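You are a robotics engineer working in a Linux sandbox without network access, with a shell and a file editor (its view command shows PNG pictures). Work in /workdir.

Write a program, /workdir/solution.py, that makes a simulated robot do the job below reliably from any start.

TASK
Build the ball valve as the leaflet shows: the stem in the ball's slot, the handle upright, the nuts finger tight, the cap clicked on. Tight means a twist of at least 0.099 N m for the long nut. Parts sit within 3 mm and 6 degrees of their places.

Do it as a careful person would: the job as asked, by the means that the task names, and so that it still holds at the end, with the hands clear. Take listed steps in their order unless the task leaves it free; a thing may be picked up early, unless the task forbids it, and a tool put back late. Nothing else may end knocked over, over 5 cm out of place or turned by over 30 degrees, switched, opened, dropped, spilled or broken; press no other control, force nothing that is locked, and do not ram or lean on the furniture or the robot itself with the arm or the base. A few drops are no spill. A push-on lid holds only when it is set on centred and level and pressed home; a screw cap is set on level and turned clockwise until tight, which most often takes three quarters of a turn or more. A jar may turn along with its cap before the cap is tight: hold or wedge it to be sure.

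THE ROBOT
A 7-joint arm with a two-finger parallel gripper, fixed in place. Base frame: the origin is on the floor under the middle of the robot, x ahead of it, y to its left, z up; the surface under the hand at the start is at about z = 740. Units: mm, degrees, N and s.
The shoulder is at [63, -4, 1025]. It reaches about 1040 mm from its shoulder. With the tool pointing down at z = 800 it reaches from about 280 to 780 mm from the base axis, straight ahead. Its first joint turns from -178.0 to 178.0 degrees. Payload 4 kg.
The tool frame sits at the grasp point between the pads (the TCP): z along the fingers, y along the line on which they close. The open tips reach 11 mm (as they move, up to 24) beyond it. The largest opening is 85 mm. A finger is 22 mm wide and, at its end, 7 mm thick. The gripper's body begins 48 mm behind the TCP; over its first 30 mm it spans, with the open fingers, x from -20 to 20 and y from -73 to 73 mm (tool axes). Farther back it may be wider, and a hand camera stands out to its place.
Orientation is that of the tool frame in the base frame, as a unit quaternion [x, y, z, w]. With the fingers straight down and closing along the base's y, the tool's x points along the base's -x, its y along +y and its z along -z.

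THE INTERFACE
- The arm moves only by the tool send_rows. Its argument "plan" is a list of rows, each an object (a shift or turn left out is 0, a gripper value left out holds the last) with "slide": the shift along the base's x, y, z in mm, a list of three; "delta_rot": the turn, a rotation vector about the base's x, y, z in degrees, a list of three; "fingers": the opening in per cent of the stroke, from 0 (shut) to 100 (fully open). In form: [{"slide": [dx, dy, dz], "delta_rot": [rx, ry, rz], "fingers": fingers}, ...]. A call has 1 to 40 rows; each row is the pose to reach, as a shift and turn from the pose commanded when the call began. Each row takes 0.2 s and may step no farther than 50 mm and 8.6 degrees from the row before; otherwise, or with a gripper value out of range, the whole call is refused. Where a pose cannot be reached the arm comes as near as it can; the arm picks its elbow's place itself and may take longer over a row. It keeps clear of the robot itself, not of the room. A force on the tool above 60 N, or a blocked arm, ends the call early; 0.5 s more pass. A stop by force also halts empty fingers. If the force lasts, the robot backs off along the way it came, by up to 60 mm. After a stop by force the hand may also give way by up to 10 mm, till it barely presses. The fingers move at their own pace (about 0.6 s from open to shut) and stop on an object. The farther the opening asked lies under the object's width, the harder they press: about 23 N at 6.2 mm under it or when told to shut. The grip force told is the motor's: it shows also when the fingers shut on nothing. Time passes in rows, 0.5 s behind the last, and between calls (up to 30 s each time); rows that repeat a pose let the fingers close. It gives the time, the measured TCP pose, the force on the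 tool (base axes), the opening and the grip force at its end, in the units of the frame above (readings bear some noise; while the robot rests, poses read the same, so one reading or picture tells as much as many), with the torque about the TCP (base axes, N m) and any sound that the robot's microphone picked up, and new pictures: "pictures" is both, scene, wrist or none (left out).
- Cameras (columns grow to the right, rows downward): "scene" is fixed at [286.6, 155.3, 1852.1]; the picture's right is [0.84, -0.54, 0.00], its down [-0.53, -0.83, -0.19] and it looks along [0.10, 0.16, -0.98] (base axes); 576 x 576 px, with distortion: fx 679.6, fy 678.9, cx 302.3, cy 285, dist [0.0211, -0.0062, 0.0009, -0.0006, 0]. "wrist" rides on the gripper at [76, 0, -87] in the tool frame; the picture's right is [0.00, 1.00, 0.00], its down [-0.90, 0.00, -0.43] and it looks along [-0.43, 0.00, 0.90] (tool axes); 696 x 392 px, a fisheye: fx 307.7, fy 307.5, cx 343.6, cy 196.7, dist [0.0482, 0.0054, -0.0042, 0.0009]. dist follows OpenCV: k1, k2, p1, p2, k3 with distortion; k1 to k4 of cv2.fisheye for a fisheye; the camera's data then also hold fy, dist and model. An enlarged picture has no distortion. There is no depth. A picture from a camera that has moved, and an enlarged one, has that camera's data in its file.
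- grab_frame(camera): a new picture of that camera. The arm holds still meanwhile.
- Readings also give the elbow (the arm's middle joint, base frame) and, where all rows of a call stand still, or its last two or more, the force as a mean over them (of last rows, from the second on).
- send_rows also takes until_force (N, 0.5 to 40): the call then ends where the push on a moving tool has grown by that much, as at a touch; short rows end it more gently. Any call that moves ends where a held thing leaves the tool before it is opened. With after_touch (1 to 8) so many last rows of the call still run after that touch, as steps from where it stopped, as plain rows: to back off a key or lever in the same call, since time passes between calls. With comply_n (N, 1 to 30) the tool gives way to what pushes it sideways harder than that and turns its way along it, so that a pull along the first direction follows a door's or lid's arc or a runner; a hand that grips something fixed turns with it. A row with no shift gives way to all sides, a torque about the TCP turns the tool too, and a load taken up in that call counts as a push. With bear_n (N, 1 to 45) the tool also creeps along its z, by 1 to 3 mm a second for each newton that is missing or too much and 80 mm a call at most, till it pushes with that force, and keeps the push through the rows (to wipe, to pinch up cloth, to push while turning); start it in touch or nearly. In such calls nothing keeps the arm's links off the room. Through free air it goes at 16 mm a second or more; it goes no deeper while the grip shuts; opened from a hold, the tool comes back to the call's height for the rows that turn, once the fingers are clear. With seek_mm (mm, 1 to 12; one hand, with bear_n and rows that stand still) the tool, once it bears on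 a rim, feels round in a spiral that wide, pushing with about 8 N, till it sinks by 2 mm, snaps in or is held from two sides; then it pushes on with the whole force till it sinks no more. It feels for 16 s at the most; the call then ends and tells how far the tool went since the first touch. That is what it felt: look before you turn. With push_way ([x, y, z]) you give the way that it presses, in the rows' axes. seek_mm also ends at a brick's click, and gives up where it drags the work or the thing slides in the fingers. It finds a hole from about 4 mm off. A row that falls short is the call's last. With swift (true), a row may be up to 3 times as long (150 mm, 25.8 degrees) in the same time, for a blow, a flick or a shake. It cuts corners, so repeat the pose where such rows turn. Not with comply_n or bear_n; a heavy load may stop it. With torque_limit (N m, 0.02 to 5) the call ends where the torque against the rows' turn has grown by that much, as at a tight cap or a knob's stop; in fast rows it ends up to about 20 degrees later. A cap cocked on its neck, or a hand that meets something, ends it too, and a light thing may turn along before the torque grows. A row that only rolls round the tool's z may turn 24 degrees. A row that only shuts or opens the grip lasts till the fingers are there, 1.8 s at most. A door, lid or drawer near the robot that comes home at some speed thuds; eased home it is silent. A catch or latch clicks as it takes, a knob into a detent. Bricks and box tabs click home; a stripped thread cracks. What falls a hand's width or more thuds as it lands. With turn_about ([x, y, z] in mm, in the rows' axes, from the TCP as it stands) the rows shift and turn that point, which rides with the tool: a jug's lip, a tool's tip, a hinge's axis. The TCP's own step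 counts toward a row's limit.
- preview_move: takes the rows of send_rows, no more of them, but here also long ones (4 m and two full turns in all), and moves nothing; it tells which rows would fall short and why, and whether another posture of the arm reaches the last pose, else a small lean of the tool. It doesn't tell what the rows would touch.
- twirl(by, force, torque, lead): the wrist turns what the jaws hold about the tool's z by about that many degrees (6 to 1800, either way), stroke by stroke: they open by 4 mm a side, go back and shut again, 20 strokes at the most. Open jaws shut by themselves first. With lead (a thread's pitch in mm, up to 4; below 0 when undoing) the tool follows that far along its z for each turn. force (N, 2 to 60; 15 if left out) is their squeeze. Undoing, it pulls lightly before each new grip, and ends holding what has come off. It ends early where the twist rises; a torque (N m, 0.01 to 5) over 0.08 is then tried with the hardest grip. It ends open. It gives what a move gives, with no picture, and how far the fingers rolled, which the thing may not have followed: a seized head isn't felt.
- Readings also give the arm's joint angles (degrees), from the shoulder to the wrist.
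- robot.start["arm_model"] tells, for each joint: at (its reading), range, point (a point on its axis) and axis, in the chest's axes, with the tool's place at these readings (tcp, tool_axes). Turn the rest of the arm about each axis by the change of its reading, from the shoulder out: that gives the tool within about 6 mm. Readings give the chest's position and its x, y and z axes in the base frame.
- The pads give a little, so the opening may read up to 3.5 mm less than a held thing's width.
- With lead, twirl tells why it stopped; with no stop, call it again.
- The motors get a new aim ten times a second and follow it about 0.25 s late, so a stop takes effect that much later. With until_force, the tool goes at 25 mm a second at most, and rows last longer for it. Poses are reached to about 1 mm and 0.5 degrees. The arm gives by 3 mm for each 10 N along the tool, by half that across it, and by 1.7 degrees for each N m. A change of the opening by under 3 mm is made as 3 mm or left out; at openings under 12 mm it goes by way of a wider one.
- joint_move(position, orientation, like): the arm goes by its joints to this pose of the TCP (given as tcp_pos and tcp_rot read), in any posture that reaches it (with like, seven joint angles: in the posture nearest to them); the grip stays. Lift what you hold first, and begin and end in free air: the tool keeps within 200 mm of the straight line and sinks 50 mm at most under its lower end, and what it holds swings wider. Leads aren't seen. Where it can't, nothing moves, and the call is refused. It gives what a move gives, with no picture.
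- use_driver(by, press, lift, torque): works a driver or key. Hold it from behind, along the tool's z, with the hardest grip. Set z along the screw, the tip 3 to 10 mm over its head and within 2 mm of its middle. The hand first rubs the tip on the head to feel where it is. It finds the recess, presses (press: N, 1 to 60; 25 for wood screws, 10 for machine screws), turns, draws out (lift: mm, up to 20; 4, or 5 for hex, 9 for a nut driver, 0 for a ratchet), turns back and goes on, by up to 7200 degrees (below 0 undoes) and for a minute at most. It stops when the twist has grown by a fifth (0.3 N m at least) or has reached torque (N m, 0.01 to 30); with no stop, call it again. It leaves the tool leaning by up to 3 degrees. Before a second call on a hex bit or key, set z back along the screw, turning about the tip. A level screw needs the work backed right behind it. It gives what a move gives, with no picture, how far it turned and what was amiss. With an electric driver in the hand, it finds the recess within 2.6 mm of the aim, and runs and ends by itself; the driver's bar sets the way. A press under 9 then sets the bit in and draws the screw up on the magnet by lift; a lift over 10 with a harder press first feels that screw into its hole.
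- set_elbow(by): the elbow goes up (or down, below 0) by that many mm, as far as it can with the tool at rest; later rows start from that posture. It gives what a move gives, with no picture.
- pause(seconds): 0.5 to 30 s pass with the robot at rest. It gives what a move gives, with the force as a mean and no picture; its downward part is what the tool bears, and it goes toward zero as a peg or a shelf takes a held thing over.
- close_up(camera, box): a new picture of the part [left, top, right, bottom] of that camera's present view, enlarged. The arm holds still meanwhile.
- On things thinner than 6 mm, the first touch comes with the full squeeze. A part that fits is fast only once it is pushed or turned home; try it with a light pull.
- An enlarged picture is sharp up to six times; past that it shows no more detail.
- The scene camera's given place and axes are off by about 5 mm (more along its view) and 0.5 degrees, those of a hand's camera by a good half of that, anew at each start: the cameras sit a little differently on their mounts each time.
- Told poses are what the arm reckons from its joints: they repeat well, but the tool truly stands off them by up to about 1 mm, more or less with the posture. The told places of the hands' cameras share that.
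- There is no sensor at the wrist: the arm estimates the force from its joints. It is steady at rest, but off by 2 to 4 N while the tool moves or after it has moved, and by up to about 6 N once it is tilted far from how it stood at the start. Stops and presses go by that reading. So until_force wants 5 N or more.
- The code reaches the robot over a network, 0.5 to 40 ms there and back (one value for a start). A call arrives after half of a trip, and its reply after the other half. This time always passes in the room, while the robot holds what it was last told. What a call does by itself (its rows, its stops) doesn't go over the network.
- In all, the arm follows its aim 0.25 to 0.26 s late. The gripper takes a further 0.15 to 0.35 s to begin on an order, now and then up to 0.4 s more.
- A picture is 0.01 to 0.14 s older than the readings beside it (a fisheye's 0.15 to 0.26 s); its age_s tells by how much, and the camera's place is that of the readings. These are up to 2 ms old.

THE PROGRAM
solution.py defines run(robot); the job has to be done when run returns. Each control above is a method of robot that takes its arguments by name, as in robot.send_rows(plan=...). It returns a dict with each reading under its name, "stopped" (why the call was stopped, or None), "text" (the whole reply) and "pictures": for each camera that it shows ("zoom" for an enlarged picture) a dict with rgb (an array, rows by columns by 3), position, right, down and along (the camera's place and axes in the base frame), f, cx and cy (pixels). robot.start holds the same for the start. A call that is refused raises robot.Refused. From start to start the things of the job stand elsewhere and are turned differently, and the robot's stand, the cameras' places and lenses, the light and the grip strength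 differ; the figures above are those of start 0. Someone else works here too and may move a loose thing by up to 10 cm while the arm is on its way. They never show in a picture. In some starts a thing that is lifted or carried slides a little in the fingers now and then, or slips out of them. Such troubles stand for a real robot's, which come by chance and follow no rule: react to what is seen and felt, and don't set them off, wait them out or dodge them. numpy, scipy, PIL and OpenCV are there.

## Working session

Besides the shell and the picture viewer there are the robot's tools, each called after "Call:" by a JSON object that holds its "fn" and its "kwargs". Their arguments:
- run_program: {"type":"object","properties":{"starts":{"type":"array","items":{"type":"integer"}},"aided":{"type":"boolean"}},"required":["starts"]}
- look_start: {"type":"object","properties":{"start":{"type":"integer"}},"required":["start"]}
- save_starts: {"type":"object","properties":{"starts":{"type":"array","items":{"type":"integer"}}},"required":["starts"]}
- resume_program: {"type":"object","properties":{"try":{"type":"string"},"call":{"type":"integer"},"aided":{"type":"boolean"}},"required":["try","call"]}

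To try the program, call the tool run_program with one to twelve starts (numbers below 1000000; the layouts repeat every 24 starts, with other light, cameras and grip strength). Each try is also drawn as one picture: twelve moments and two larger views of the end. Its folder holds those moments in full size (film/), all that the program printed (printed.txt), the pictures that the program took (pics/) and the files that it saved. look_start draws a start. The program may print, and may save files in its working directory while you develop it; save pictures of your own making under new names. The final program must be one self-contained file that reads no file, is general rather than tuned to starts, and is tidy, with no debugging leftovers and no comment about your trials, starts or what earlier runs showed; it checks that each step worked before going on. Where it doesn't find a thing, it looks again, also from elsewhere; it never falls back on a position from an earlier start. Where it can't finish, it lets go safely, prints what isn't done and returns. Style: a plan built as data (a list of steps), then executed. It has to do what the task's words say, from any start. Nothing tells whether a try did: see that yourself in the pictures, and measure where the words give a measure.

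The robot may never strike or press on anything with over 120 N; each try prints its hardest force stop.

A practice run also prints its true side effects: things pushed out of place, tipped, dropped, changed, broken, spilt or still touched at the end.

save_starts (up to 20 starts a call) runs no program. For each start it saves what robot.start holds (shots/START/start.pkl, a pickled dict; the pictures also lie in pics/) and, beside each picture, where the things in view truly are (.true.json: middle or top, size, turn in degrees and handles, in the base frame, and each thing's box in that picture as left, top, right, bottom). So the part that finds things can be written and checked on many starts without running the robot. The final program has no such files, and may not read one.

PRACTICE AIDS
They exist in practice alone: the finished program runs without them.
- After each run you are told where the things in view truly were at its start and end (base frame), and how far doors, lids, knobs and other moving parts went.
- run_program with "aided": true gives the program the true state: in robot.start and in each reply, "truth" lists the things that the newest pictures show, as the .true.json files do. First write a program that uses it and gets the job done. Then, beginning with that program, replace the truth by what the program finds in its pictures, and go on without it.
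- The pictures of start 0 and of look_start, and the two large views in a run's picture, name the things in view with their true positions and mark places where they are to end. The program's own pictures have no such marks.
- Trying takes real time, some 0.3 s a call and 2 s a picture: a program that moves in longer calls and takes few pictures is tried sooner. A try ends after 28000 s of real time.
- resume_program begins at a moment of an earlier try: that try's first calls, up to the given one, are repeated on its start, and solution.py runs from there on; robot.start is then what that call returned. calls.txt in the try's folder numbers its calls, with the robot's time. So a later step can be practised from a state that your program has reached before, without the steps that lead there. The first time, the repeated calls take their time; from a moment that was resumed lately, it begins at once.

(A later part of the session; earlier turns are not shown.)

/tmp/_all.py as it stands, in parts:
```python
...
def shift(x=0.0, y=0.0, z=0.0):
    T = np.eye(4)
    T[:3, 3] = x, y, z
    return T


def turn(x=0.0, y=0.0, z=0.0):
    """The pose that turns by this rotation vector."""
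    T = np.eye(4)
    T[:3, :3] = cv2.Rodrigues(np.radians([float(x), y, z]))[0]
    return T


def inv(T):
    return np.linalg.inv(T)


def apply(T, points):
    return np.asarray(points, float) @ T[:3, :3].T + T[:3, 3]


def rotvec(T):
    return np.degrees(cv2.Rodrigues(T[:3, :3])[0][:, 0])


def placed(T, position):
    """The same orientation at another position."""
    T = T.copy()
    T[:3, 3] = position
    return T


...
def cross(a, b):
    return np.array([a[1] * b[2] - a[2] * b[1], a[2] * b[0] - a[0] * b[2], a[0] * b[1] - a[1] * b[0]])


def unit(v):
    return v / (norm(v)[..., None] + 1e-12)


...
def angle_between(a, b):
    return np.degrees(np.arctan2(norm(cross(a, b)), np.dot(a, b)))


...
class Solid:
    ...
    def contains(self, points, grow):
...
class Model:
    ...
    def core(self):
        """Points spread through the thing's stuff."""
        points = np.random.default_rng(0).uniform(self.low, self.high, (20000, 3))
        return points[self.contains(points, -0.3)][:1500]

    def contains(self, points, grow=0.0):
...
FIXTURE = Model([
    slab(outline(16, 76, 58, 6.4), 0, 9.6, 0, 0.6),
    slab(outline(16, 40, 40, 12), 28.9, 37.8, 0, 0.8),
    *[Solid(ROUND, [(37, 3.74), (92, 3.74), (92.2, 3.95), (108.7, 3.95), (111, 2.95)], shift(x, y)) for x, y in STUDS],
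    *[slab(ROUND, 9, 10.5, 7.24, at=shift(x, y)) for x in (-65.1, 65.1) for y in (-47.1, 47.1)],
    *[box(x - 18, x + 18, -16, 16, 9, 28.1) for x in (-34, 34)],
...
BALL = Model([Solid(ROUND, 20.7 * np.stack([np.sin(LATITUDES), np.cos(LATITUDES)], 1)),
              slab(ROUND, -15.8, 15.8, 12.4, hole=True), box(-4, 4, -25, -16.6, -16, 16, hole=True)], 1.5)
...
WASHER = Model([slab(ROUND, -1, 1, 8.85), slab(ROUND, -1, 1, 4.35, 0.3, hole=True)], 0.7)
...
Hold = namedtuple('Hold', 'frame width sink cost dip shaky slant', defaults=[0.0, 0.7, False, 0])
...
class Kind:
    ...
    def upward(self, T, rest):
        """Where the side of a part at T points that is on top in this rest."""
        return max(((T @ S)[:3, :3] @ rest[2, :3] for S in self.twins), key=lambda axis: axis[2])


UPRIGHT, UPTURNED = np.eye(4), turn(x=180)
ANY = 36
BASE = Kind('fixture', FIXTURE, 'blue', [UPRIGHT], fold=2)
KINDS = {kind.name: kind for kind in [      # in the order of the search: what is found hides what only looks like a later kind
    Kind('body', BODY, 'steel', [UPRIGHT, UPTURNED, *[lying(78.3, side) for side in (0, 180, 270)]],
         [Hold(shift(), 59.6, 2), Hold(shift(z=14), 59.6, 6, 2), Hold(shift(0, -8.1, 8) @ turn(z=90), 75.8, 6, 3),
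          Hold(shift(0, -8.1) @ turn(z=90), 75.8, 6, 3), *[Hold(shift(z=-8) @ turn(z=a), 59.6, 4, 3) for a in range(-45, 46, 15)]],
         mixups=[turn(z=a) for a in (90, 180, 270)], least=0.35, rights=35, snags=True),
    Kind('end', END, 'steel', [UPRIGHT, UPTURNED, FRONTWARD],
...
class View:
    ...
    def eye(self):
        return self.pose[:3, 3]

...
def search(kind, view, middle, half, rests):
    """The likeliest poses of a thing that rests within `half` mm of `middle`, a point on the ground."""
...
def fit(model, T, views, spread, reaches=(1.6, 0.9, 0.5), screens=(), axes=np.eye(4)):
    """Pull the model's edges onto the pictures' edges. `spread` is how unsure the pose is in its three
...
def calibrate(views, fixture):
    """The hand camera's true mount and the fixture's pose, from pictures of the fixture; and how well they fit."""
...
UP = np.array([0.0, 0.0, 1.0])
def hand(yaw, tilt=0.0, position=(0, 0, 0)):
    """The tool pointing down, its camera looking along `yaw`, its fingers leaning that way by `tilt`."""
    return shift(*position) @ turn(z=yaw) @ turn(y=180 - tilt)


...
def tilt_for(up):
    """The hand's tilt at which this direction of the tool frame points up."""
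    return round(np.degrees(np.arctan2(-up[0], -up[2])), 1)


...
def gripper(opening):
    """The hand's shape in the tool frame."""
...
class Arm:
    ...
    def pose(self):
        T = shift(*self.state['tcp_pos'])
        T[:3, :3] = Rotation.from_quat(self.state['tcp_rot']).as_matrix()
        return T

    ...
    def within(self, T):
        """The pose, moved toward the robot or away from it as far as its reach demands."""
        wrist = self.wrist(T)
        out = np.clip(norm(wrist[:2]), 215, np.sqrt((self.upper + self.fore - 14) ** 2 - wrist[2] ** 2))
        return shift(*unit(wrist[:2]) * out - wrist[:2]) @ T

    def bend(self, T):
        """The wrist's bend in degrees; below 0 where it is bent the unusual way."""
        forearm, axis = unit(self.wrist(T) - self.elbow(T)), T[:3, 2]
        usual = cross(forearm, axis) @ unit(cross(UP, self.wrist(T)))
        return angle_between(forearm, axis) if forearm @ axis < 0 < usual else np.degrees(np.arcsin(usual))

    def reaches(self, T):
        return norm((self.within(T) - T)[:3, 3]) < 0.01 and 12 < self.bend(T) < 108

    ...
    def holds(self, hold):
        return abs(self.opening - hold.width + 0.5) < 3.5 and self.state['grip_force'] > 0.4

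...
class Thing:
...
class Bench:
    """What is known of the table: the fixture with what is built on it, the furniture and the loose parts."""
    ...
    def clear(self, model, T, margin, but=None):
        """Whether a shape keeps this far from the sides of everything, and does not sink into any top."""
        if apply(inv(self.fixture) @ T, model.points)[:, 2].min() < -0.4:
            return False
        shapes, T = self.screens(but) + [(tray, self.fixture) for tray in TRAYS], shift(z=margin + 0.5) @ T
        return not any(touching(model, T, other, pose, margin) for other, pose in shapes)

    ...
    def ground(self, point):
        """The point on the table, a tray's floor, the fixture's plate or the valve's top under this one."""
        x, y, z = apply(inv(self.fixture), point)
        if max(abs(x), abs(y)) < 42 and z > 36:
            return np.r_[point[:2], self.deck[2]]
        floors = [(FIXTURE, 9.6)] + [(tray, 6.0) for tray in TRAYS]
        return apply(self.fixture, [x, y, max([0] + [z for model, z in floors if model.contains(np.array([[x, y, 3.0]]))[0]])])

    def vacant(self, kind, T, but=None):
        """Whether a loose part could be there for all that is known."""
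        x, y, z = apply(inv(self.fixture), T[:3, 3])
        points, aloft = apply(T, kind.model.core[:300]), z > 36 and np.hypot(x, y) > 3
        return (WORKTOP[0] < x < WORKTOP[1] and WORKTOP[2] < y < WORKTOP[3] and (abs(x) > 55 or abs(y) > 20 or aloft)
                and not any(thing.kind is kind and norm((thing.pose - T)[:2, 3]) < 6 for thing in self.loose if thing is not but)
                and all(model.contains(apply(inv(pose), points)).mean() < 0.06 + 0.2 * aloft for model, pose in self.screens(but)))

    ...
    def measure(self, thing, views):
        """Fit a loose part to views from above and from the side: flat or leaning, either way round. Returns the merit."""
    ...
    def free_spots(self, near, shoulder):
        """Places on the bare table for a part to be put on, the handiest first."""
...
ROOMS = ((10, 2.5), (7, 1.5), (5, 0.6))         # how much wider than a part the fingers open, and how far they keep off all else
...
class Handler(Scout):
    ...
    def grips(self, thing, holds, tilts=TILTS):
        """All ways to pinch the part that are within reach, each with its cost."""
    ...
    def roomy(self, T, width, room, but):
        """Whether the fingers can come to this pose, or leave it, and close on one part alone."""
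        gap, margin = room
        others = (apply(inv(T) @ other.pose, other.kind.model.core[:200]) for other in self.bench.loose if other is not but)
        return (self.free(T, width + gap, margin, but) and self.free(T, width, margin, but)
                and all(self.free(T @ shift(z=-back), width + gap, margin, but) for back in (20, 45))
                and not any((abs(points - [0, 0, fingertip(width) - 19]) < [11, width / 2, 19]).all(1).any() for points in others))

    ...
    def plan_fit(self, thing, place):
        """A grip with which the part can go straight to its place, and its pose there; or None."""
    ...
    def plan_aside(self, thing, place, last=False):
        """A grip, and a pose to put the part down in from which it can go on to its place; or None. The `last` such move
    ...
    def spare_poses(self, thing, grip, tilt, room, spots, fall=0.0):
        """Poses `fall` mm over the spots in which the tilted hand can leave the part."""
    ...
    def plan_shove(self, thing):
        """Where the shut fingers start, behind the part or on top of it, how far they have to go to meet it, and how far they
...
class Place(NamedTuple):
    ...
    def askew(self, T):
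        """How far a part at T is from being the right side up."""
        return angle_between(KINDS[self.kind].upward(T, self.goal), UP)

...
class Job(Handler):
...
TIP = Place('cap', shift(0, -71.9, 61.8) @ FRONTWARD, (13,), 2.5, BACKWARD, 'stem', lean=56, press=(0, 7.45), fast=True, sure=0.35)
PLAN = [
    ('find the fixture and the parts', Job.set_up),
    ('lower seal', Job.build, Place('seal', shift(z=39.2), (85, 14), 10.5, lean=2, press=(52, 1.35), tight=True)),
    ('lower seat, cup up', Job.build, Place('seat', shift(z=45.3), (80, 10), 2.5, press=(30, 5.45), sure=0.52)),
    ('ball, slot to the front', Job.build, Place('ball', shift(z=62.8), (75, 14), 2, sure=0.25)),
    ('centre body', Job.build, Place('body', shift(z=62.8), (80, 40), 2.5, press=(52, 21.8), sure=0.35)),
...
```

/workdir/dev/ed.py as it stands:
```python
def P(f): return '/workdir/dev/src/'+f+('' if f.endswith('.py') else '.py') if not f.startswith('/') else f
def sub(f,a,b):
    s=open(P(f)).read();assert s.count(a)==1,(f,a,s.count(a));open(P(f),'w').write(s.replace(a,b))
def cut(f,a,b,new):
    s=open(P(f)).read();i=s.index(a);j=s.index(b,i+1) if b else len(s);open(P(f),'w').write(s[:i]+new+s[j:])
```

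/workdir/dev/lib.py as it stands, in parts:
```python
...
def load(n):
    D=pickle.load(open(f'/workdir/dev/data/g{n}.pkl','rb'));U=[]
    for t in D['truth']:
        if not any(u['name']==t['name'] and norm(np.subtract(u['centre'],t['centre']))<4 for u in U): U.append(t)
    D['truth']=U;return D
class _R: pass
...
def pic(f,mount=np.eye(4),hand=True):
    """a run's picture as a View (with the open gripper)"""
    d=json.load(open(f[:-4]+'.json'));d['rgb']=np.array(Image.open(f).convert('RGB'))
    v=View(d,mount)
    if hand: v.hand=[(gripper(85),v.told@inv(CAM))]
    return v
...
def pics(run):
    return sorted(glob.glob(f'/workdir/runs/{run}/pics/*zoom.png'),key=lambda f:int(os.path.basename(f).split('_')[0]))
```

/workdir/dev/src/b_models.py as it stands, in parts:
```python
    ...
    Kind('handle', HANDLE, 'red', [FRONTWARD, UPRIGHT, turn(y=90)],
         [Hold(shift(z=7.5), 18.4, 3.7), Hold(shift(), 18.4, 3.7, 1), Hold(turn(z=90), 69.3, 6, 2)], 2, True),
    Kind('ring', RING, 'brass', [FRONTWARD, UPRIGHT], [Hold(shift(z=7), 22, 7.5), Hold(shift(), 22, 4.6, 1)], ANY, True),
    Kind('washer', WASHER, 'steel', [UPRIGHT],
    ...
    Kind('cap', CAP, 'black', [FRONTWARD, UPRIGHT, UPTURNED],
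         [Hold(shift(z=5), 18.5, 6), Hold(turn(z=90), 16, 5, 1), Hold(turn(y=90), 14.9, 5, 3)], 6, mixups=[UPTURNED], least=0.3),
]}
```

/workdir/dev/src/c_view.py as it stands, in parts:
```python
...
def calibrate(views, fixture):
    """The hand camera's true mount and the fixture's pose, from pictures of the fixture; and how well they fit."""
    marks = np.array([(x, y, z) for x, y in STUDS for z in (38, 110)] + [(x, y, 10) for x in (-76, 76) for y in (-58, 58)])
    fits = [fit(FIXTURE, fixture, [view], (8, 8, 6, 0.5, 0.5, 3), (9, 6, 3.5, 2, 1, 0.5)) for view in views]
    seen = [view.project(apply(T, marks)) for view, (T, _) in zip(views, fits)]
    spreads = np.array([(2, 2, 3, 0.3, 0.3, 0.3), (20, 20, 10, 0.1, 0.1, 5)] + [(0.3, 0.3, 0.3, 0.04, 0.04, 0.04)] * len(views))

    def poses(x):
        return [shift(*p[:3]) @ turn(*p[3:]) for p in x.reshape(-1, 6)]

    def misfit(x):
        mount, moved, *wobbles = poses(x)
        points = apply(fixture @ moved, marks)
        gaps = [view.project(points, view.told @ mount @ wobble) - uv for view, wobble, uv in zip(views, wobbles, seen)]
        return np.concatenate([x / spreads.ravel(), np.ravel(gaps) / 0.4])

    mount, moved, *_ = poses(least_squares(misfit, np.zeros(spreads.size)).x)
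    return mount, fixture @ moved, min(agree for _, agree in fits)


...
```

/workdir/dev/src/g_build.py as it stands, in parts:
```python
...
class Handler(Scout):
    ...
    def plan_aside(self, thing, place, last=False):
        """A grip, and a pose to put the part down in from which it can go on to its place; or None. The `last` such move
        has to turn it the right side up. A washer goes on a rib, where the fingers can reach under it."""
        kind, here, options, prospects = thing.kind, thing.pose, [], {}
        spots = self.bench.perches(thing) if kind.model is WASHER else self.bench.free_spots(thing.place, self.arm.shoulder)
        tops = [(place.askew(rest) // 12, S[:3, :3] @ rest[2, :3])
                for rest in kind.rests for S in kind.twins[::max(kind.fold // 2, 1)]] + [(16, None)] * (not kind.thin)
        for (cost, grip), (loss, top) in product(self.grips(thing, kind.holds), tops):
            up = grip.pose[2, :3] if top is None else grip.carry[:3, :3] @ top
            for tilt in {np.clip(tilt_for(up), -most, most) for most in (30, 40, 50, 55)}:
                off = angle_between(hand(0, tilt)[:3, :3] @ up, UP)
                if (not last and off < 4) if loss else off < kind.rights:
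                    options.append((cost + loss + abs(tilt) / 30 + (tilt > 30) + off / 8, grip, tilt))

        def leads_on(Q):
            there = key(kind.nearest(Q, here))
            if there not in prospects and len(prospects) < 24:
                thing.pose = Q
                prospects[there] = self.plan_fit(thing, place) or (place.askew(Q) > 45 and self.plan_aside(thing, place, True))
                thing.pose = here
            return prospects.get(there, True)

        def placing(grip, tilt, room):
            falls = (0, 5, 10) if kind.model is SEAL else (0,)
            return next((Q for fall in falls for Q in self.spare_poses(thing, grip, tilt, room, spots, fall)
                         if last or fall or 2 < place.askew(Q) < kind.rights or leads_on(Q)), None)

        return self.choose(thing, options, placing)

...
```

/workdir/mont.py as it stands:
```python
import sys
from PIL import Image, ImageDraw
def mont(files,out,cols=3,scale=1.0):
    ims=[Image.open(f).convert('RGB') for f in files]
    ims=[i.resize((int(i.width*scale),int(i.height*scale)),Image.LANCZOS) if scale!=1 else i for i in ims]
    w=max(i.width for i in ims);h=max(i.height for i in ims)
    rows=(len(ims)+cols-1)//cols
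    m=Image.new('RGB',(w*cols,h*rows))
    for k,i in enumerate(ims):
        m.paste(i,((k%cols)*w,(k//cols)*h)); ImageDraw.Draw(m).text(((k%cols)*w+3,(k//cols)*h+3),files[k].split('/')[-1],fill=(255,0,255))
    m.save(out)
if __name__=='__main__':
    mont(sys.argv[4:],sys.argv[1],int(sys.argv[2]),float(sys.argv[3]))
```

View /tmp/a.png

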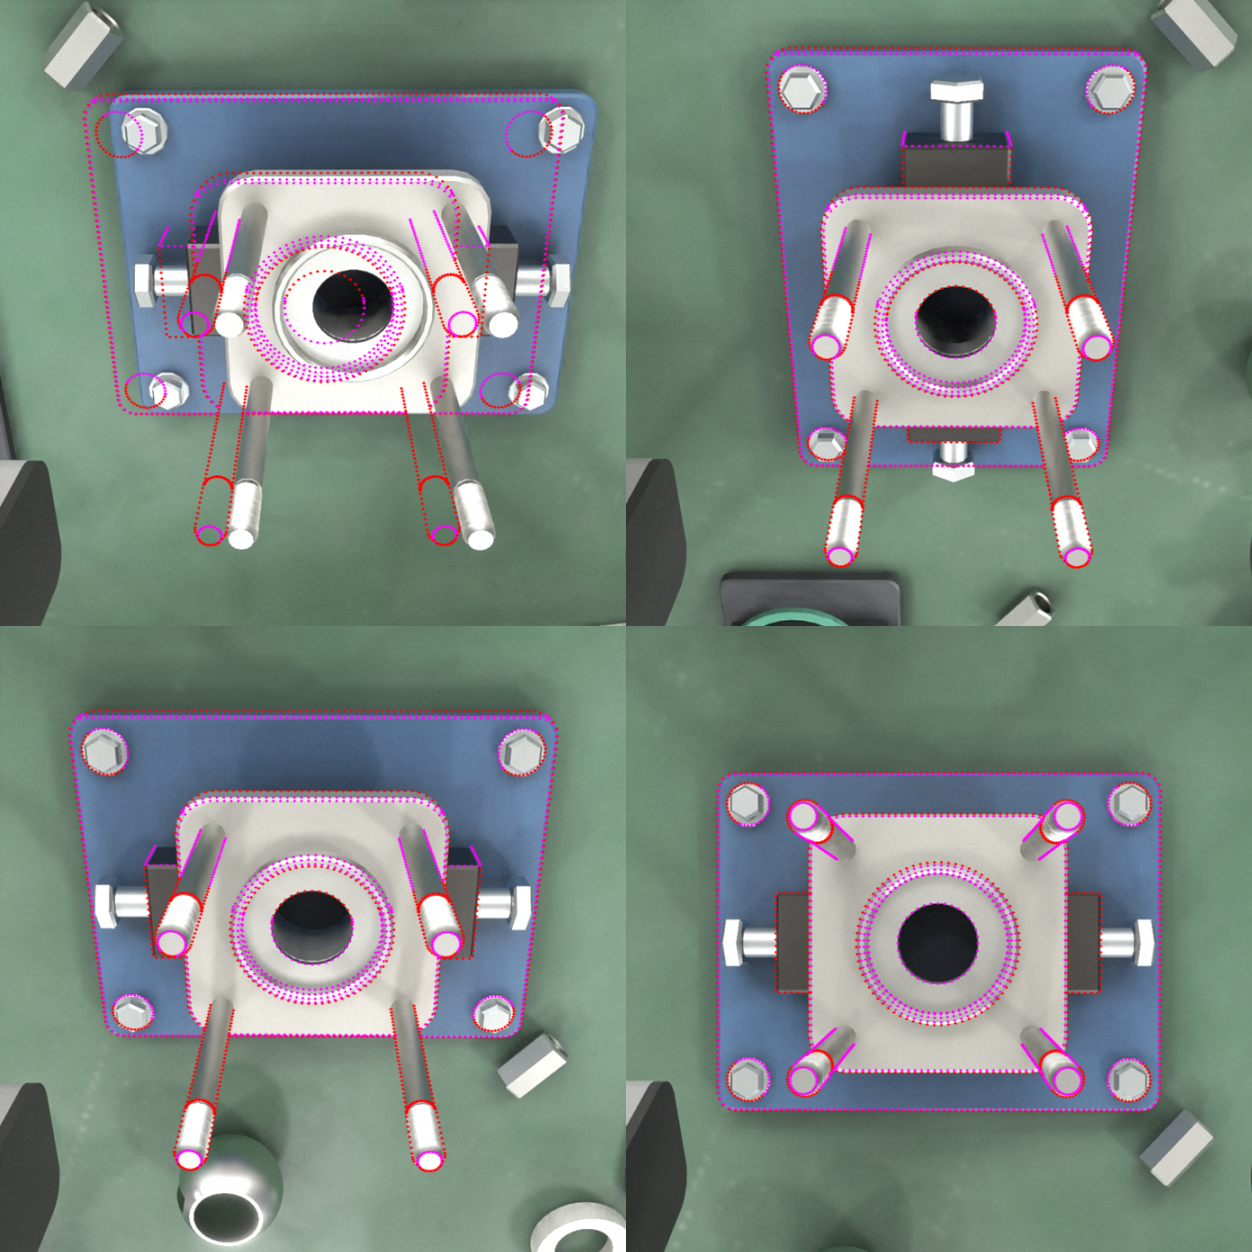

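```bash
cd /workdir/dev; cat > t35.py <<'E'
from lib import *
import sys,time,re
out={}
for n in range(108,120):
    run=f'050_start{n}';P=pics(run)
    v=pic(P[0]);p=v.eye+v.pose[:3,2]*(v.eye[2]-740)/-v.pose[2,2]
    fits=[fit(FIXTURE,T,[v],(8,8,1,.1,.1,5),(8,5,3,1.5,.9)) for _,T in search(BASE,v,p,110,BASE.rests)[:3]]
    T,a=max(fits,key=lambda f:f[1]);T=T if T[:3,1]@(T[:3,3]-[63,0,1025])>0 else T@turn(z=180)
    V=[pic(f) for f in P[1:5]];t0=time.time()
    m,F,ag=calibrate(V,T);out[n]=(m,F)
    print(n,'rough',T[:3,3],round(a,2),'mount',m[:3,3],rotvec(m),'F',F[:3,3],rotvec(F),round(ag,2),round(time.time()-t0,1),flush=True)
pickle.dump(out,open('/tmp/cal50.pkl','wb'))
E
python3 t35.py
```

```text
108 rough [512.97 101.6  735.35] 0.67 mount [ 1.95 -0.8  -6.34] [ 0.17 -0.05 -0.19] F [515.05 100.5  739.37] [  0.09  -0.06 -90.09] 0.73 1.0
109 rough [514.48  43.58 740.96] 0.66 mount [-1.4  -1.09 -4.02] [ 0.12 -0.27 -0.18] F [515.58  47.   743.23] [ -0.09  -0.23 -89.92] 0.18 1.0
110 rough [437.25 508.62 741.2 ] 0.66 mount [-0.2   1.79 -0.05] [-0.12 -0.05 -0.05] F [435.22 507.09 740.66] [  0.1   -0.04 -44.96] 0.67 0.9
111 rough [433.28 435.68 739.5 ] 0.68 mount [ 1.4  -1.42 -1.65] [ 0.03 -0.01 -0.09] F [435.39 436.03 740.18] [  0.04   0.   -45.  ] 0.69 1.0
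112 rough [364.08 438.19 745.  ] 0.62 mount [-0.47  3.52  5.63] [-0.02  0.36  0.2 ] F [363.74 434.   740.46] [  0.01   0.05 -45.02] 0.71 1.1
113 rough [666.19 101.95 735.9 ] 0.65 mount [ 1.28  2.12 -5.52] [0.09 0.05 0.1 ] F [664.73 100.18 739.33] [  0.03  -0.04 -89.91] 0.68 1.2
114 rough [ 542.14 -397.53  739.53] 0.64 mount [ 0.8  -0.02 -1.82] [0.03 0.23 0.19] F [ 540.77 -399.64  740.12] [   0.06    0.07 -135.  ] 0.61 1.1
115 rough [327.38 539.08 741.49] 0.71 mount [-0.01 -2.33  1.58] [-0.06 -0.    0.06] F [328.44 541.03 739.6 ] [ -0.16   0.03 -45.04] 0.68 1.1
116 rough [393.17 398.26 745.45] 0.58 mount [ 1.72 -1.37  2.19] [0.19 0.13 0.  ] F [398.26 397.82 744.73] [ -0.02   0.13 -45.27] 0.19 1.2
117 rough [330.22 473.15 745.63] 0.63 mount [0.18 1.74 5.67] [ 0.04 -0.04 -0.12] F [329.04 471.95 740.68] [  0.07   0.05 -44.95] 0.69 1.2
118 rough [507.62 432.35 740.65] 0.67 mount [-1.24  0.44  1.05] [ 0.26 -0.26  0.06] F [506.06 435.42 739.18] [  0.01  -0.08 -44.86] 0.69 1.1
119 rough [362.63 435.72 740.54] 0.67 mount [-1.1   1.17  0.64] [0.01 0.32 0.12] F [363.1  434.29 739.43] [ -0.08   0.04 -45.1 ] 0.68 1.1
```

```bash
cd /workdir/dev; cat > /tmp/e.py <<'E'
from ed import *
sub('c_view',"""    fits = [fit(FIXTURE, fixture, [view], (8, 8, 6, 0.5, 0.5, 3), (9, 6, 3.5, 2, 1, 0.5)) for view in views]
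""","""    starts = [fixture @ shift(x, y) for x, y in product((0, -11, 11), repeat=2)]
    fits = [max((fit(FIXTURE, T, [view], (8, 8, 8, 0.5, 0.5, 3), (9, 6, 3.5, 2, 1, 0.5)) for T in starts), key=lambda f: f[1])
            for view in views]
""")
sub('c_view',"(2, 2, 3, 0.3, 0.3, 0.3), (20","(3, 3, 4.5, 0.3, 0.3, 0.3), (20")
E
PYTHONPATH=.:$PYTHONPATH python3 /tmp/e.py; python3 t35.py
```

```text
108 rough [512.97 101.6  735.35] 0.67 mount [ 1.98 -0.7  -6.63] [ 0.17 -0.06 -0.18] F [515.02 100.49 739.67] [  0.09  -0.06 -90.1 ] 0.73 9.8
109 rough [514.48  43.58 740.96] 0.66 mount [-3.56 -2.19  0.25] [-0.04 -0.41 -0.09] F [515.8   50.13 740.05] [ -0.06   0.   -90.02] 0.7 9.8
110 rough [437.25 508.62 741.2 ] 0.66 mount [-0.2   1.82 -0.12] [-0.12 -0.05 -0.06] F [435.22 507.09 740.73] [  0.1   -0.04 -44.96] 0.67 9.6
111 rough [433.28 435.68 739.5 ] 0.68 mount [ 1.41 -1.42 -1.68] [ 0.03 -0.01 -0.08] F [435.39 436.02 740.21] [  0.04   0.   -45.  ] 0.69 9.6
112 rough [364.08 438.19 745.  ] 0.62 mount [-0.48  3.49  5.77] [-0.02  0.37  0.2 ] F [363.74 434.02 740.32] [  0.01   0.05 -45.02] 0.71 8.6
113 rough [666.19 101.95 735.9 ] 0.65 mount [ 1.3   2.25 -5.88] [0.09 0.05 0.1 ] F [664.69 100.17 739.71] [  0.03  -0.04 -89.91] 0.68 8.6
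114 rough [ 542.14 -397.53  739.53] 0.64 mount [ 0.8   0.02 -1.92] [0.03 0.23 0.19] F [ 540.76 -399.64  740.22] [   0.05    0.07 -135.  ] 0.61 8.8
115 rough [327.38 539.08 741.49] 0.71 mount [-0.01 -2.4   1.75] [-0.06 -0.    0.06] F [328.45 541.05 739.42] [ -0.16   0.03 -45.04] 0.68 8.4
116 rough [393.17 398.26 745.45] 0.58 mount [ 2.91 -3.55  6.26] [ 0.16  0.24 -0.18] F [400.25 398.95 740.62] [ -0.03   0.06 -45.03] 0.66 8.5
117 rough [330.22 473.15 745.63] 0.63 mount [0.18 1.67 5.88] [ 0.04 -0.04 -0.12] F [329.05 471.97 740.47] [  0.07   0.05 -44.95] 0.69 9.0
118 rough [507.62 432.35 740.65] 0.67 mount [-1.25  0.43  1.09] [ 0.26 -0.26  0.06] F [506.06 435.42 739.13] [  0.01  -0.08 -44.86] 0.69 9.1
119 rough [362.63 435.72 740.54] 0.67 mount [-1.1   1.18  0.63] [0.01 0.32 0.12] F [363.1  434.29 739.44] [ -0.08   0.04 -45.1 ] 0.69 9.4
```

```bash
cd /workdir; python3 mont.py /tmp/a.png 4 0.45 $(ls runs/050_start118/pics/*zoom.png | awk -F/ '{print $NF+0, $0}' | sort -n | tail -2 | cut -d' ' -f2); cd dev; cat > t36.py <<'E'
from lib import *
import time
def world(n,run='050',upto=27):
    r=_R();r.start=pickle.load(open(f'/workdir/shots/{n}/start.pkl','rb'));j=Job(r);m,F=pickle.load(open('/tmp/cal50.pkl','rb'))[n]
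    j.arm.mount=m;j.bench=Bench(F);j.bench.leaflet=F@shift(0,130)
    j.bench.built=[Thing(KINDS[s[2].kind],F@s[2].goal) for s in PLAN[:upto] if s[1] is Job.build]
    j.arm.aim=j.arm.within(F@hand(90,0,(0,-120,330)));return j
from lib import _R
if __name__=='__main__':
    j=world(118);P=pics('050_start118');k=KINDS['cap'];b=j.bench
    V=[pic(f,j.arm.mount) for f in P[-2:]]
    for R in (UPRIGHT,UPTURNED):
        th=Thing(k,placed(turn(z=45)@R,[716,167,747]));b.loose=[th]
        print(b.measure(th,V),th.place,rotvec(th.pose),inv(b.fixture)@th.pose[:,3])
    for R in (UPRIGHT,UPTURNED):
        th=Thing(k,placed(turn(z=45)@R,[716,167,746.6]));b.loose=[th];t0=time.time()
        g=list(j.grips(th,k.holds));print(len(g),sorted({round(tilt_for(G.pose[2,:3])) for c,G in g}))
        print('fit',bool(j.plan_fit(th,TIP)),'aside',bool(j.plan_aside(th,TIP)),'last',bool(j.plan_aside(th,TIP,True)),'shove',j.plan_shove(th) is not None,time.time()-t0)
E
python3 t36.py
```

```text
0.052880990844655015 [712.96 166.54 749.61] [18.19 30.68 38.47] [336.33 -44.68  10.11   1.  ]
0.03557386418403255 [713.47 165.47 746.95] [ 0.    0.   38.22] [337.44 -45.07   7.45   1.  ]
136 [-50, -40, -30, -20, -10, 0, 10, 20, 30, 40, 50]
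fit False aside False last False shove True 54.53789234161377
136 [-50, -40, -30, -20, -10, 0, 10, 20, 30, 40, 50]
fit False aside False last False shove True 20.050468921661377
```

View /tmp/a.png

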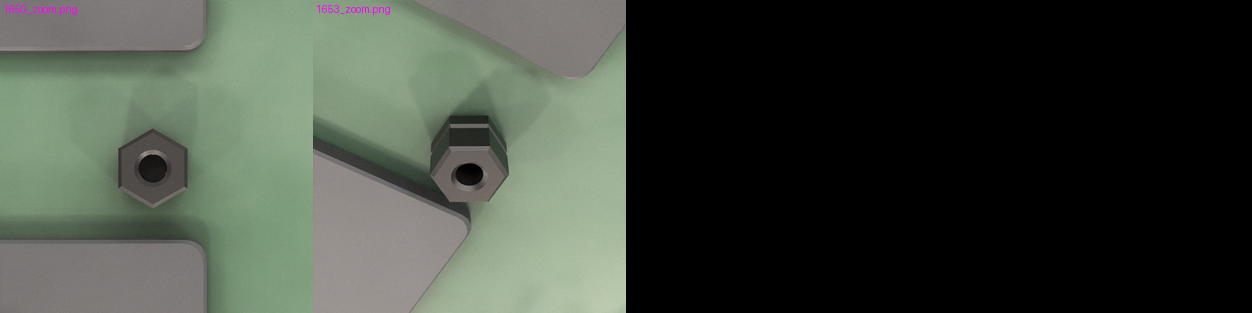

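```bash
cd /workdir/dev; cat > t37.py <<'E'
from t36 import *
j=world(118);k=KINDS['cap'];b=j.bench
th=Thing(k,placed(turn(z=45)@UPTURNED,[716,167,746.6]));b.loose=[th]
g=list(j.grips(th,k.holds))
c=Counter()
for cost,G in g:
    t=round(tilt_for(G.pose[2,:3]))
    fingers=apply(inv(G.carry),gripper(round(G.hold.width+7)).points)
    c[(k.holds.index(G.hold),t,not k.model.contains(fingers,.5).any(),j.roomy(G.pose,G.hold.width,ROOMS[1],th))]+=1
for x in sorted(c): print(x,c[x],end='; ')
print()
spots=b.free_spots(th.place,j.arm.shoulder);print(apply(inv(b.fixture),spots).round())
n=0
for cost,G in g:
    t=round(tilt_for(G.pose[2,:3]))
    if abs(t)>=40 and j.roomy(G.pose,G.hold.width,ROOMS[1],th):
        tops=[S[:3,:3]@k.rests[0][2,:3] for S in k.twins[::3]];tops6=[S[:3,:3]@k.rests[0][2,:3] for S in k.twins]
        o=[(tilt_for(G.carry[:3,:3]@u),round(angle_between(hand(0,np.clip(tilt_for(G.carry[:3,:3]@u),-55,55))[:3,:3]@G.carry[:3,:3]@u,UP))) for u in tops]
        n+=1
        if n<14: print(k.holds.index(G.hold),t,[(float(a),b_) for a,b_ in o])
E
python3 t37.py
```

```text
Traceback (most recent call last):
  File "/workdir/dev/t37.py", line 9, in <module>
    c[(k.holds.index(G.hold),t,not k.model.contains(fingers,.5).any(),j.roomy(G.pose,G.hold.width,ROOMS[1],th))]+=1
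       ~~~~~~~~~~~~~^^^^^^^^
ValueError: The truth value of an array with more than one element is ambiguous. Use a.any() or a.all()
```

```bash
cd /workdir/dev; sed -i 's/k.holds.index(G.hold)/G.hold.width/g' t37.py; python3 t37.py
```

```text
(16, -40, True, False) 4; (16, -30, True, False) 4; (16, -30, True, True) 4; (16, -20, True, False) 6; (16, -20, True, True) 2; (16, -10, True, False) 6; (16, -10, True, True) 2; (16, 0, True, False) 8; (16, 0, True, True) 4; (16, 10, True, False) 6; (16, 10, True, True) 2; (16, 20, True, False) 6; (16, 20, True, True) 2; (16, 30, True, False) 4; (16, 30, True, True) 4; (16, 40, True, False) 4; (18.5, -50, True, False) 4; (18.5, -40, True, False) 4; (18.5, -30, True, False) 4; (18.5, -20, True, False) 6; (18.5, -10, True, False) 10; (18.5, 0, True, False) 12; (18.5, 10, True, False) 10; (18.5, 20, True, False) 6; (18.5, 30, True, False) 4; (18.5, 40, True, False) 4; (18.5, 50, True, False) 4; 
[[  50. -150.    0.]
 [  25. -175.   -0.]
 [  50. -200.    0.]
 [ -25. -175.    0.]
 [  75. -175.    0.]
 [-100. -125.    0.]]
```

```bash
cd /workdir/dev; cat > t37.py <<'E'
from t36 import *
j=world(118);k=KINDS['cap'];b=j.bench
for R in (UPTURNED,UPRIGHT):
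  th=Thing(k,b.fixture@shift(50,-150,7.45)@R);b.loose=[th]
  g=list(j.grips(th,k.holds))
  c=Counter()
  for cost,G in g:
    t=round(tilt_for(G.pose[2,:3]))
    fingers=apply(inv(G.carry),gripper(round(G.hold.width+7)).points)
    c[(G.hold.width,t,j.roomy(G.pose,G.hold.width,ROOMS[1],th))]+=1
  for x in sorted(c): print(x,c[x],end='; ')
  print()
  spots=b.free_spots(th.place,j.arm.shoulder)
  n=0
  for cost,G in g:
    t=round(tilt_for(G.pose[2,:3]))
    if abs(t)>=40 and j.roomy(G.pose,G.hold.width,ROOMS[1],th):
        tops=[S[:3,:3]@k.rests[0][2,:3] for S in k.twins[::3]]
        o=[(tilt_for(G.carry[:3,:3]@u),round(angle_between(hand(0,np.clip(tilt_for(G.carry[:3,:3]@u),-55,55))[:3,:3]@G.carry[:3,:3]@u,UP))) for u in tops]
        n+=1
        if n<9: print(G.hold.width,t,[(float(a),b_,len(list(j.spare_poses(th,G,a,ROOMS[1],spots[:2]))) if abs(a)<56 else None) for a,b_ in o])
  t0=time.time();print('fit',bool(j.plan_fit(th,TIP)),'last',bool(j.plan_aside(th,TIP,True)),time.time()-t0)
E
python3 t37.py
```

```text
(16, -50, True) 4; (16, -40, False) 4; (16, -40, True) 4; (16, -30, False) 2; (16, -30, True) 6; (16, -20, False) 2; (16, -20, True) 6; (16, -10, True) 12; (16, 0, True) 12; (16, 10, False) 2; (16, 10, True) 10; (16, 20, False) 2; (16, 20, True) 6; (16, 30, False) 2; (16, 30, True) 6; (16, 40, False) 4; (16, 40, True) 4; (16, 50, True) 4; (18.5, -50, False) 6; (18.5, -40, False) 8; (18.5, -30, False) 8; (18.5, -20, False) 10; (18.5, -10, False) 12; (18.5, 0, False) 12; (18.5, 10, False) 12; (18.5, 20, False) 10; (18.5, 30, False) 8; (18.5, 40, False) 8; (18.5, 50, False) 6; 
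16 40 [(-140.0, 90, None), (40.0, 90, 9)]
16 -40 [(140.0, 90, None), (-40.0, 90, 9)]
16 50 [(-130.0, 90, None), (50.0, 90, 5)]
16 -50 [(130.0, 90, None), (-50.0, 90, 5)]
16 40 [(-140.0, 90, None), (40.0, 90, 9)]
16 -40 [(140.0, 90, None), (-40.0, 90, 9)]
16 50 [(-130.0, 90, None), (50.0, 90, 5)]
16 -50 [(130.0, 90, None), (-50.0, 90, 5)]
fit False last False 0.27498602867126465
(16, -50, True) 4; (16, -40, False) 4; (16, -40, True) 4; (16, -30, False) 2; (16, -30, True) 6; (16, -20, False) 2; (16, -20, True) 6; (16, -10, True) 12; (16, 0, True) 12; (16, 10, False) 2; (16, 10, True) 10; (16, 20, False) 2; (16, 20, True) 6; (16, 30, False) 2; (16, 30, True) 6; (16, 40, False) 4; (16, 40, True) 4; (16, 50, True) 4; (18.5, -50, False) 2; (18.5, -50, True) 4; (18.5, -40, False) 4; (18.5, -40, True) 4; (18.5, -30, False) 4; (18.5, -30, True) 4; (18.5, -20, True) 10; (18.5, -10, True) 12; (18.5, 0, True) 12; (18.5, 10, False) 2; (18.5, 10, True) 10; (18.5, 20, False) 2; (18.5, 20, True) 8; (18.5, 30, False) 4; (18.5, 30, True) 4; (18.5, 40, False) 4; (18.5, 40, True) 4; (18.5, 50, False) 2; (18.5, 50, True) 4; 
18.5 40 [(130.0, 75, None), (-50.0, 0, 0)]
18.5 50 [(140.0, 85, None), (-40.0, 0, 0)]
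18.5 -40 [(-130.0, 75, None), (50.0, 0, 0)]
18.5 -50 [(-140.0, 85, None), (40.0, 0, 0)]
18.5 40 [(130.1, 75, None), (-49.9, 0, 0)]
18.5 50 [(140.1, 85, None), (-39.9, 0, 0)]
18.5 -40 [(-130.1, 75, None), (49.9, 0, 0)]
18.5 -50 [(-140.1, 85, None), (39.9, 0, 0)]
fit False last False 1.524101972579956
```

```bash
cd /workdir/dev; cat > /tmp/e.py <<'E'
from ed import *
sub('b_models',"""         [Hold(shift(z=5), 18.5, 6), Hold(turn(z=90), 16, 5, 1), Hold(turn(y=90), 14.9, 5, 3)], 6, mixups=[UPTURNED], least=0.3),""",
"""         [Hold(shift(z=5), 18.5, 6), Hold(shift(z=-5), 18.5, 6, 2), Hold(turn(z=90), 16, 5, 1), Hold(turn(y=90), 14.9, 5, 3)], 6,
         mixups=[UPTURNED], least=0.3, rights=25),""")
sub('g_build',"for most in (30, 40, 50, 55)}","for most in (20, 30, 40, 50, 55)}")
E
PYTHONPATH=.:$PYTHONPATH python3 /tmp/e.py
cat > t38.py <<'E'
"""every kind, every rest, several places: does the planner find a chain to the goal?"""
from t36 import *
import sys
def settle(j,k,Q):
    rest=min(k.rests,key=lambda r:angle_between(k.upward(Q,r),UP));ax=k.upward(Q,rest)
    U=turn(*unit(cross(ax,UP))*angle_between(ax,UP))@Q
    z=j.bench.ground(Q[:3,3])[2]+rest[2,3]
    return placed(U,np.r_[Q[:2,3],Q[2,3] if k.model is WASHER else z])
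def chain(j,place,th):
    out=''
    for moves in range(6):
        k=th.kind
        if (k.model is not BALL or place.askew(th.pose)<20) and j.plan_fit(th,place): return out+'F'
        p=(moves and place.askew(th.pose)>45 and j.plan_aside(th,place,True)) or j.plan_aside(th,place)
        if p: th.pose=settle(j,k,p[1]);out+='a'
        else:
            p=j.plan_shove(th);j.bench.misses.append((shift(*th.place),None))
            if not p: out+='x';continue
            th.pose=shift(*p[2])@th.pose;th.pose[2,3]+=j.bench.ground(th.place)[2]-j.bench.ground(th.place-p[2])[2];out+='s'
    return out+'!!!'
if __name__=='__main__':
    names=sys.argv[1].split(',');n=int(sys.argv[2]);rng=np.random.default_rng(int(sys.argv[3]) if len(sys.argv)>3 else 0)
    for step,s in enumerate(PLAN):
        if len(s)<3 or s[1] not in (Job.build,Job.click_on) or s[2].kind not in names or s[0][-1] in '234': continue
        place=s[2];k=KINDS[place.kind]
        for ri,rest in enumerate(k.rests):
            row=[];t0=time.time()
            for c in range(n):
                j=world((118,109)[c%2],upto=step);b=j.bench
                while True:
                    xy=(rng.uniform(-120,120),rng.uniform(-130,70)) if c%4<2 else (rng.uniform(-330,360),rng.uniform(-200,100))
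                    g=b.ground(apply(b.fixture,[*xy,0]));T=shift(*g)@turn(z=rng.uniform(0,360))@rest
                    if b.vacant(k,T) and b.clear(k.model,shift(z=.5)@T,.3) and all(abs(b.ground(p)[2]-g[2])<1 for p in apply(T@shift(),k.model.core[:40]*.4)): break
                th=Thing(k,T);b.loose=[th];row.append(f'({xy[0]:.0f},{xy[1]:.0f}){chain(j,place,th)}')
            print(s[0],'rest',ri,*row,f'{time.time()-t0:.0f}s',flush=True)
E
(OMP_NUM_THREADS=1 timeout 570 python3 t38.py cap,ring 6 > /tmp/o1.txt 2>&1 &  OMP_NUM_THREADS=1 timeout 570 python3 t38.py handle,nut,stem 6 > /tmp/o2.txt 2>&1; wait); cat /tmp/o1.txt /tmp/o2.txt
```

```text
gland ring rest 0 (33,-76)F (-116,33)aF (89,19)F (262,-190)F (-48,-45)saF (-90,4)sF 3s
stem rest 0 (33,-76)F (86,-123)F (-123,-73)F (95,-85)F (-3,48)xxxxxx!!! (94,-85)F 7s
nut 1 rest 0 (-100,37)aF (-39,-100)aF (219,-131)aF (-51,-140)aF (19,-70)saF (-95,-4)aF 10s
nut 1 rest 1 (108,-38)F (104,-107)F (-227,92)aF (223,77)F (-110,16)F (-113,14)F 1s
handle rest 0 (62,-27)sF (-104,38)F (-92,-71)F (58,-122)F (93,-85)F (110,-56)F 1s
handle rest 1 (23,40)xxxxxx!!! (-118,-57)aF (-289,-86)aaF (-117,-119)aF (92,-28)saaF (110,55)aF 14s
handle rest 2 (87,-81)saaaaa!!! (-25,52)saaaaa!!! (69,-142)aaaaaa!!! (31,-173)aaaaaa!!! (17,-129)aaaaaa!!! (115,-12)aaaaaa!!! 153s
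```

```bash
cd /workdir/dev; cat > t39.py <<'E'
from t38 import *
import cProfile,pstats
name,ri,step=sys.argv[1],int(sys.argv[2]),int(sys.argv[3]);place=PLAN[step][2];k=KINDS[name]
j=world(118,upto=step);b=j.bench
th=Thing(k,b.fixture@shift(50,-150)@turn(z=float(sys.argv[4]))@k.rests[ri]);b.loose=[th]
for moves in range(3):
    t0=time.time();p=j.plan_fit(th,place);print('fit',bool(p),round(time.time()-t0,1),flush=True)
    if p: break
    t0=time.time();p=(moves and place.askew(th.pose)>45 and j.plan_aside(th,place,True)) or j.plan_aside(th,place)
    print('aside',bool(p),round(time.time()-t0,1),flush=True)
    if not p: break
    G,Q=p;print(' hold',G.hold.width,G.hold.frame[:3,3],'tilt',tilt_for(G.pose[2,:3]),'->',tilt_for((Q@inv(G.carry))[2,:3]),'askew',place.askew(th.pose),place.askew(Q),'up',Q[2,:3])
    th.pose=settle(j,k,Q)
E
(timeout 200 python3 t39.py ring 1 25 0 > /tmp/o1.txt 2>&1; timeout 200 python3 t39.py cap 2 27 0 >> /tmp/o1.txt 2>&1 ) & timeout 300 python3 t39.py handle 2 26 20 > /tmp/o2.txt 2>&1; timeout 100 python3 t39.py cap 1 27 0 >> /tmp/o2.txt 2>&1; wait; cat /tmp/o1.txt; echo; cat /tmp/o2.txt
```

```text
fit False 0.8
aside False 163.5
fit False 0.2
aside True 0.6
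 hold 18.5 [ 0.  0. -5.] tilt 20.0 -> -55.0 askew 89.92339463421358 15.039835139899871 up [-0.    0.97 -0.26]
fit True 0.1

fit False 0.0
aside True 4.2
 hold 69.3 [0. 0. 0.] tilt 0.0 -> -0.1 askew 89.98844027677754 89.98844029438402 up [-1.  0. -0.]
fit False 0.0
aside True 4.3
 hold 69.3 [0. 0. 0.] tilt 0.0 -> 0.0 askew 89.99999999997534 89.99999999997537 up [ 1. -0. -0.]
fit False 0.0
aside True 4.3
 hold 69.3 [0. 0. 0.] tilt 0.0 -> 0.0 askew 89.99999999998768 89.99999999998768 up [1. 0. 0.]
fit False 0.2
aside True 0.6
 hold 18.5 [0. 0. 5.] tilt 20.0 -> -55.0 askew 89.92339463421357 15.039835139899864 up [0.   0.97 0.26]
fit True 0.1
```

```bash
cd /workdir/dev; cat > t40.py <<'E'
from t38 import *
for n in (118,109):
  name,ri,step='ring',1,25;place=PLAN[step][2];k=KINDS[name]
  j=world(n,upto=step);b=j.bench
  th=Thing(k,b.fixture@shift(50,-150)@k.rests[ri]);b.loose=[th]
  goal=b.fixture@place.goal;way=b.fixture[:3,:3]@place.way;seen=set()
  for cost,G in j.grips(th,k.holds):
    T=goal@inv(G.carry);ln=angle_between(T[:3,2],-UP);t=round(tilt_for(G.pose[2,:3]))
    sig=(t,round(ln),round(T[:3,0]@way,1))
    if ln<56 and sig not in seen and abs(T[2,1])<.05:
        seen.add(sig);print(n,sig,'roomy',j.roomy(G.pose,22,ROOMS[1],th),'reach',j.arm.reaches(T),round(j.arm.bend(T)),'clear',[b.clear(gripper(w),shift(*-way*back)@T,m,th) for w,back,m in ((29,2,1.5),(22,2,1.5),(22,2,.6),(29,33,1.5))])
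E
python3 t40.py
```

```text
118 (40, 50, np.float64(-0.6)) roomy False reach False 139 clear [False, False, False, False]
118 (-40, 50, np.float64(0.6)) roomy False reach False 139 clear [False, False, False, False]
118 (50, 40, np.float64(-0.8)) roomy False reach False 132 clear [False, False, False, False]
118 (-50, 40, np.float64(0.8)) roomy False reach False 132 clear [False, False, False, False]
118 (-40, 50, np.float64(-0.6)) roomy False reach False -47 clear [True, True, True, True]
118 (40, 50, np.float64(0.6)) roomy False reach False -47 clear [True, True, True, True]
118 (-50, 40, np.float64(-0.8)) roomy False reach False -23 clear [True, True, True, True]
118 (50, 40, np.float64(0.8)) roomy False reach False -23 clear [True, True, True, True]
109 (40, 50, np.float64(-0.6)) roomy False reach True 107 clear [False, False, False, False]
109 (50, 40, np.float64(-0.8)) roomy False reach True 94 clear [False, False, False, False]
109 (-40, 50, np.float64(0.6)) roomy False reach True 107 clear [False, False, False, False]
109 (-50, 40, np.float64(0.8)) roomy False reach True 94 clear [False, False, False, False]
109 (-40, 50, np.float64(-0.6)) roomy False reach False -75 clear [True, True, True, True]
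109 (-50, 40, np.float64(-0.8)) roomy False reach False -49 clear [True, True, True, True]
109 (40, 50, np.float64(0.6)) roomy False reach False -75 clear [True, True, True, True]
109 (50, 40, np.float64(0.8)) roomy False reach False -49 clear [True, True, True, True]
```

```bash
cd /workdir/dev; cat > /tmp/e.py <<'E'
from ed import *
sub('b_models',"Hold(shift(), 22, 4.6, 1)], ANY, True),","Hold(shift(), 22, 4.6, 1)], ANY, True, rights=15),")
sub('b_models',"Hold(turn(z=90), 69.3, 6, 2)], 2, True),","Hold(turn(z=90), 69.3, 6, 2), Hold(turn(y=90), 8.2, 6, 2)],\n         2, True),")
E
PYTHONPATH=.:$PYTHONPATH python3 /tmp/e.py
(OMP_NUM_THREADS=1 timeout 570 python3 t38.py cap,ring,handle 8 > /tmp/o1.txt 2>&1 &  OMP_NUM_THREADS=1 timeout 570 python3 t38.py seal,seat,ball,body,end,washer 8 > /tmp/o2.txt 2>&1; wait); cat /tmp/o1.txt /tmp/o2.txt
```

```text
gland ring rest 0 (33,-76)F (-116,33)aF (89,19)F (262,-190)F (-48,-45)saF (-90,4)sF (95,-85)F (168,-42)F 4s
gland ring rest 1 (-3,48)xxxxxx!!! (94,-85)aF (-98,-155)aF (219,-131)aF (-23,-90)aF (19,-70)saF (-257,-11)aF (-26,86)aF 96s
handle rest 0 (108,-38)F (104,-107)F (-227,92)F (-302,20)F (-113,14)F (62,-27)F (-284,52)F (-92,-71)F 1s
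handle rest 1 (93,-85)aF (110,-56)aF (-323,-90)aaF (-289,-86)aF (92,-28)saaF (110,55)aF (264,-126)saF (69,-142)aF 10s
handle rest 2 (6,-112)aaF (17,-129)aaF (345,-23)aaF (-280,-50)aF (54,-112)aaF (-102,-116)aF (-266,-26)aF (-108,39)aF 7s
cap, clicked on rest 0 (-33,-47)sF (-93,-49)aF (184,56)aF (252,-73)aF (114,-29)F (99,-35)F (64,-172)F (-279,-57)F 6s
cap, clicked on rest 1 (104,7)aF (95,-13)aF (161,-29)aF (37,44)saF (-36,-96)aF (-89,15)aF (4,70)saaF (136,-91)aF 9s
cap, clicked on rest 2 (106,-90)aF (-114,-97)aF (215,-33)aF (55,-196)aF (-102,-81)aF (-25,68)aaF (-225,-23)aaF (-236,-106)aF 10s
lower seal rest 0 (86,-123)F (94,-85)F (-98,-155)F (-51,-140)F (108,-38)F (93,-85)F (-131,-24)F (-323,-90)F 3s
lower seat, cup up rest 0 (107,-105)F (-106,-54)F (7,93)F (-117,-119)F (87,-81)F (19,-91)F (31,-173)F (64,-198)F 4s
lower seat, cup up rest 1 (-103,-30)aaF (54,-112)aaF (-279,-179)aaF (108,-51)aaF (-98,-14)aaF (-19,46)xxxxxx!!! (-108,39)aaF (-252,-78)aaF 70s
lower seat, cup up rest 2 (114,-29)aF (99,-35)aF (64,-172)aF (-279,-57)aF (104,7)aF (95,-13)aF (161,-29)aF (-88,-149)aF 5s
ball, slot to the front rest 0 (106,-90)F (-114,-97)F (215,-33)F (55,-196)aF (-102,-81)F (96,-62)F (-153,-178)F (70,-143)F 2s
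centre body rest 0 (54,-113)F (60,-113)F (-56,-139)F (-265,-199)F (26,-92)F (-117,-33)F (-203,-111)F (-231,-196)F 1s
centre body rest 1 (-91,-115)aaaaaa!!! (62,-107)aaF (-112,-87)aaaaaa!!! (-324,-112)aaF (-6,-104)aaF (-84,-113)aaF (-224,-132)aaF (-64,-148)aaF 83s
centre body rest 2 (83,-103)aF (75,-112)aF (81,-93)aF (79,-138)ssssss!!! (-117,-108)aaF (-35,-128)aF (-165,-119)aaF (319,-94)aF 3s
centre body rest 3 (62,-115)aaF (-116,-56)aaF (-184,-161)aF (59,-143)aF (-10,-121)aF (83,-129)aF (199,-102)aF (-330,-10)aaF 2s
centre body rest 4 (-114,2)aaF (24,-124)aaF (-330,-55)aaF (-266,-127)aF (-101,-109)aF (30,-115)aF (60,-163)aF (241,57)aaF 3s
upper seat, cup down rest 0 (-102,7)aaF (-115,-17)aaF (-276,-85)aaF (-68,-196)aaF (-1,-43)xxxxxx!!! (-108,-77)aaF (-301,-34)aaF (-237,-166)aaF 71s
upper seat, cup down rest 1 (-75,-112)F (-11,-108)F (23,-51)sF (239,-70)F (65,-126)F (103,30)F (-145,-135)F (84,-156)F 9s
upper seat, cup down rest 2 (108,-68)aF (-89,-78)aF (-107,-55)aF (61,-171)aaF (72,-81)aF (24,-101)aaF (243,-81)aF (-212,-52)aF 6s
upper seal rest 0 (98,-127)F (-112,-103)F (47,-89)F (-318,-151)F (26,-114)F (99,-99)F (-144,-89)F (-329,67)F 3s
upper end rest 0 (10,-116)F (-36,-122)F (-278,-192)F (-95,-196)F (68,-129)F (16,-125)F (343,-176)F (-274,-62)F 1s
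upper end rest 1 (-119,-27)aaF (-32,-82)ssaaF (-294,-133)ssssss!!! (-226,-163)aaF (-63,-129)aaF (-116,-102)aaF (50,-192)aaF (-148,-158)aaF 102s
upper end rest 2 (113,-77)aF (62,-101)ssssss!!! (19,87)ssssss!!! (304,14)aF (-113,10)aaF (-108,1)aaF (264,-196)aF (-327,-77)aF 6s
washer 1 rest 0 (-44,-119)aF (-86,-91)aF (-216,41)aF (324,-91)aF (-51,31)saF (75,-113)aF (-24,-183)aF (71,-140)aF 43s
```

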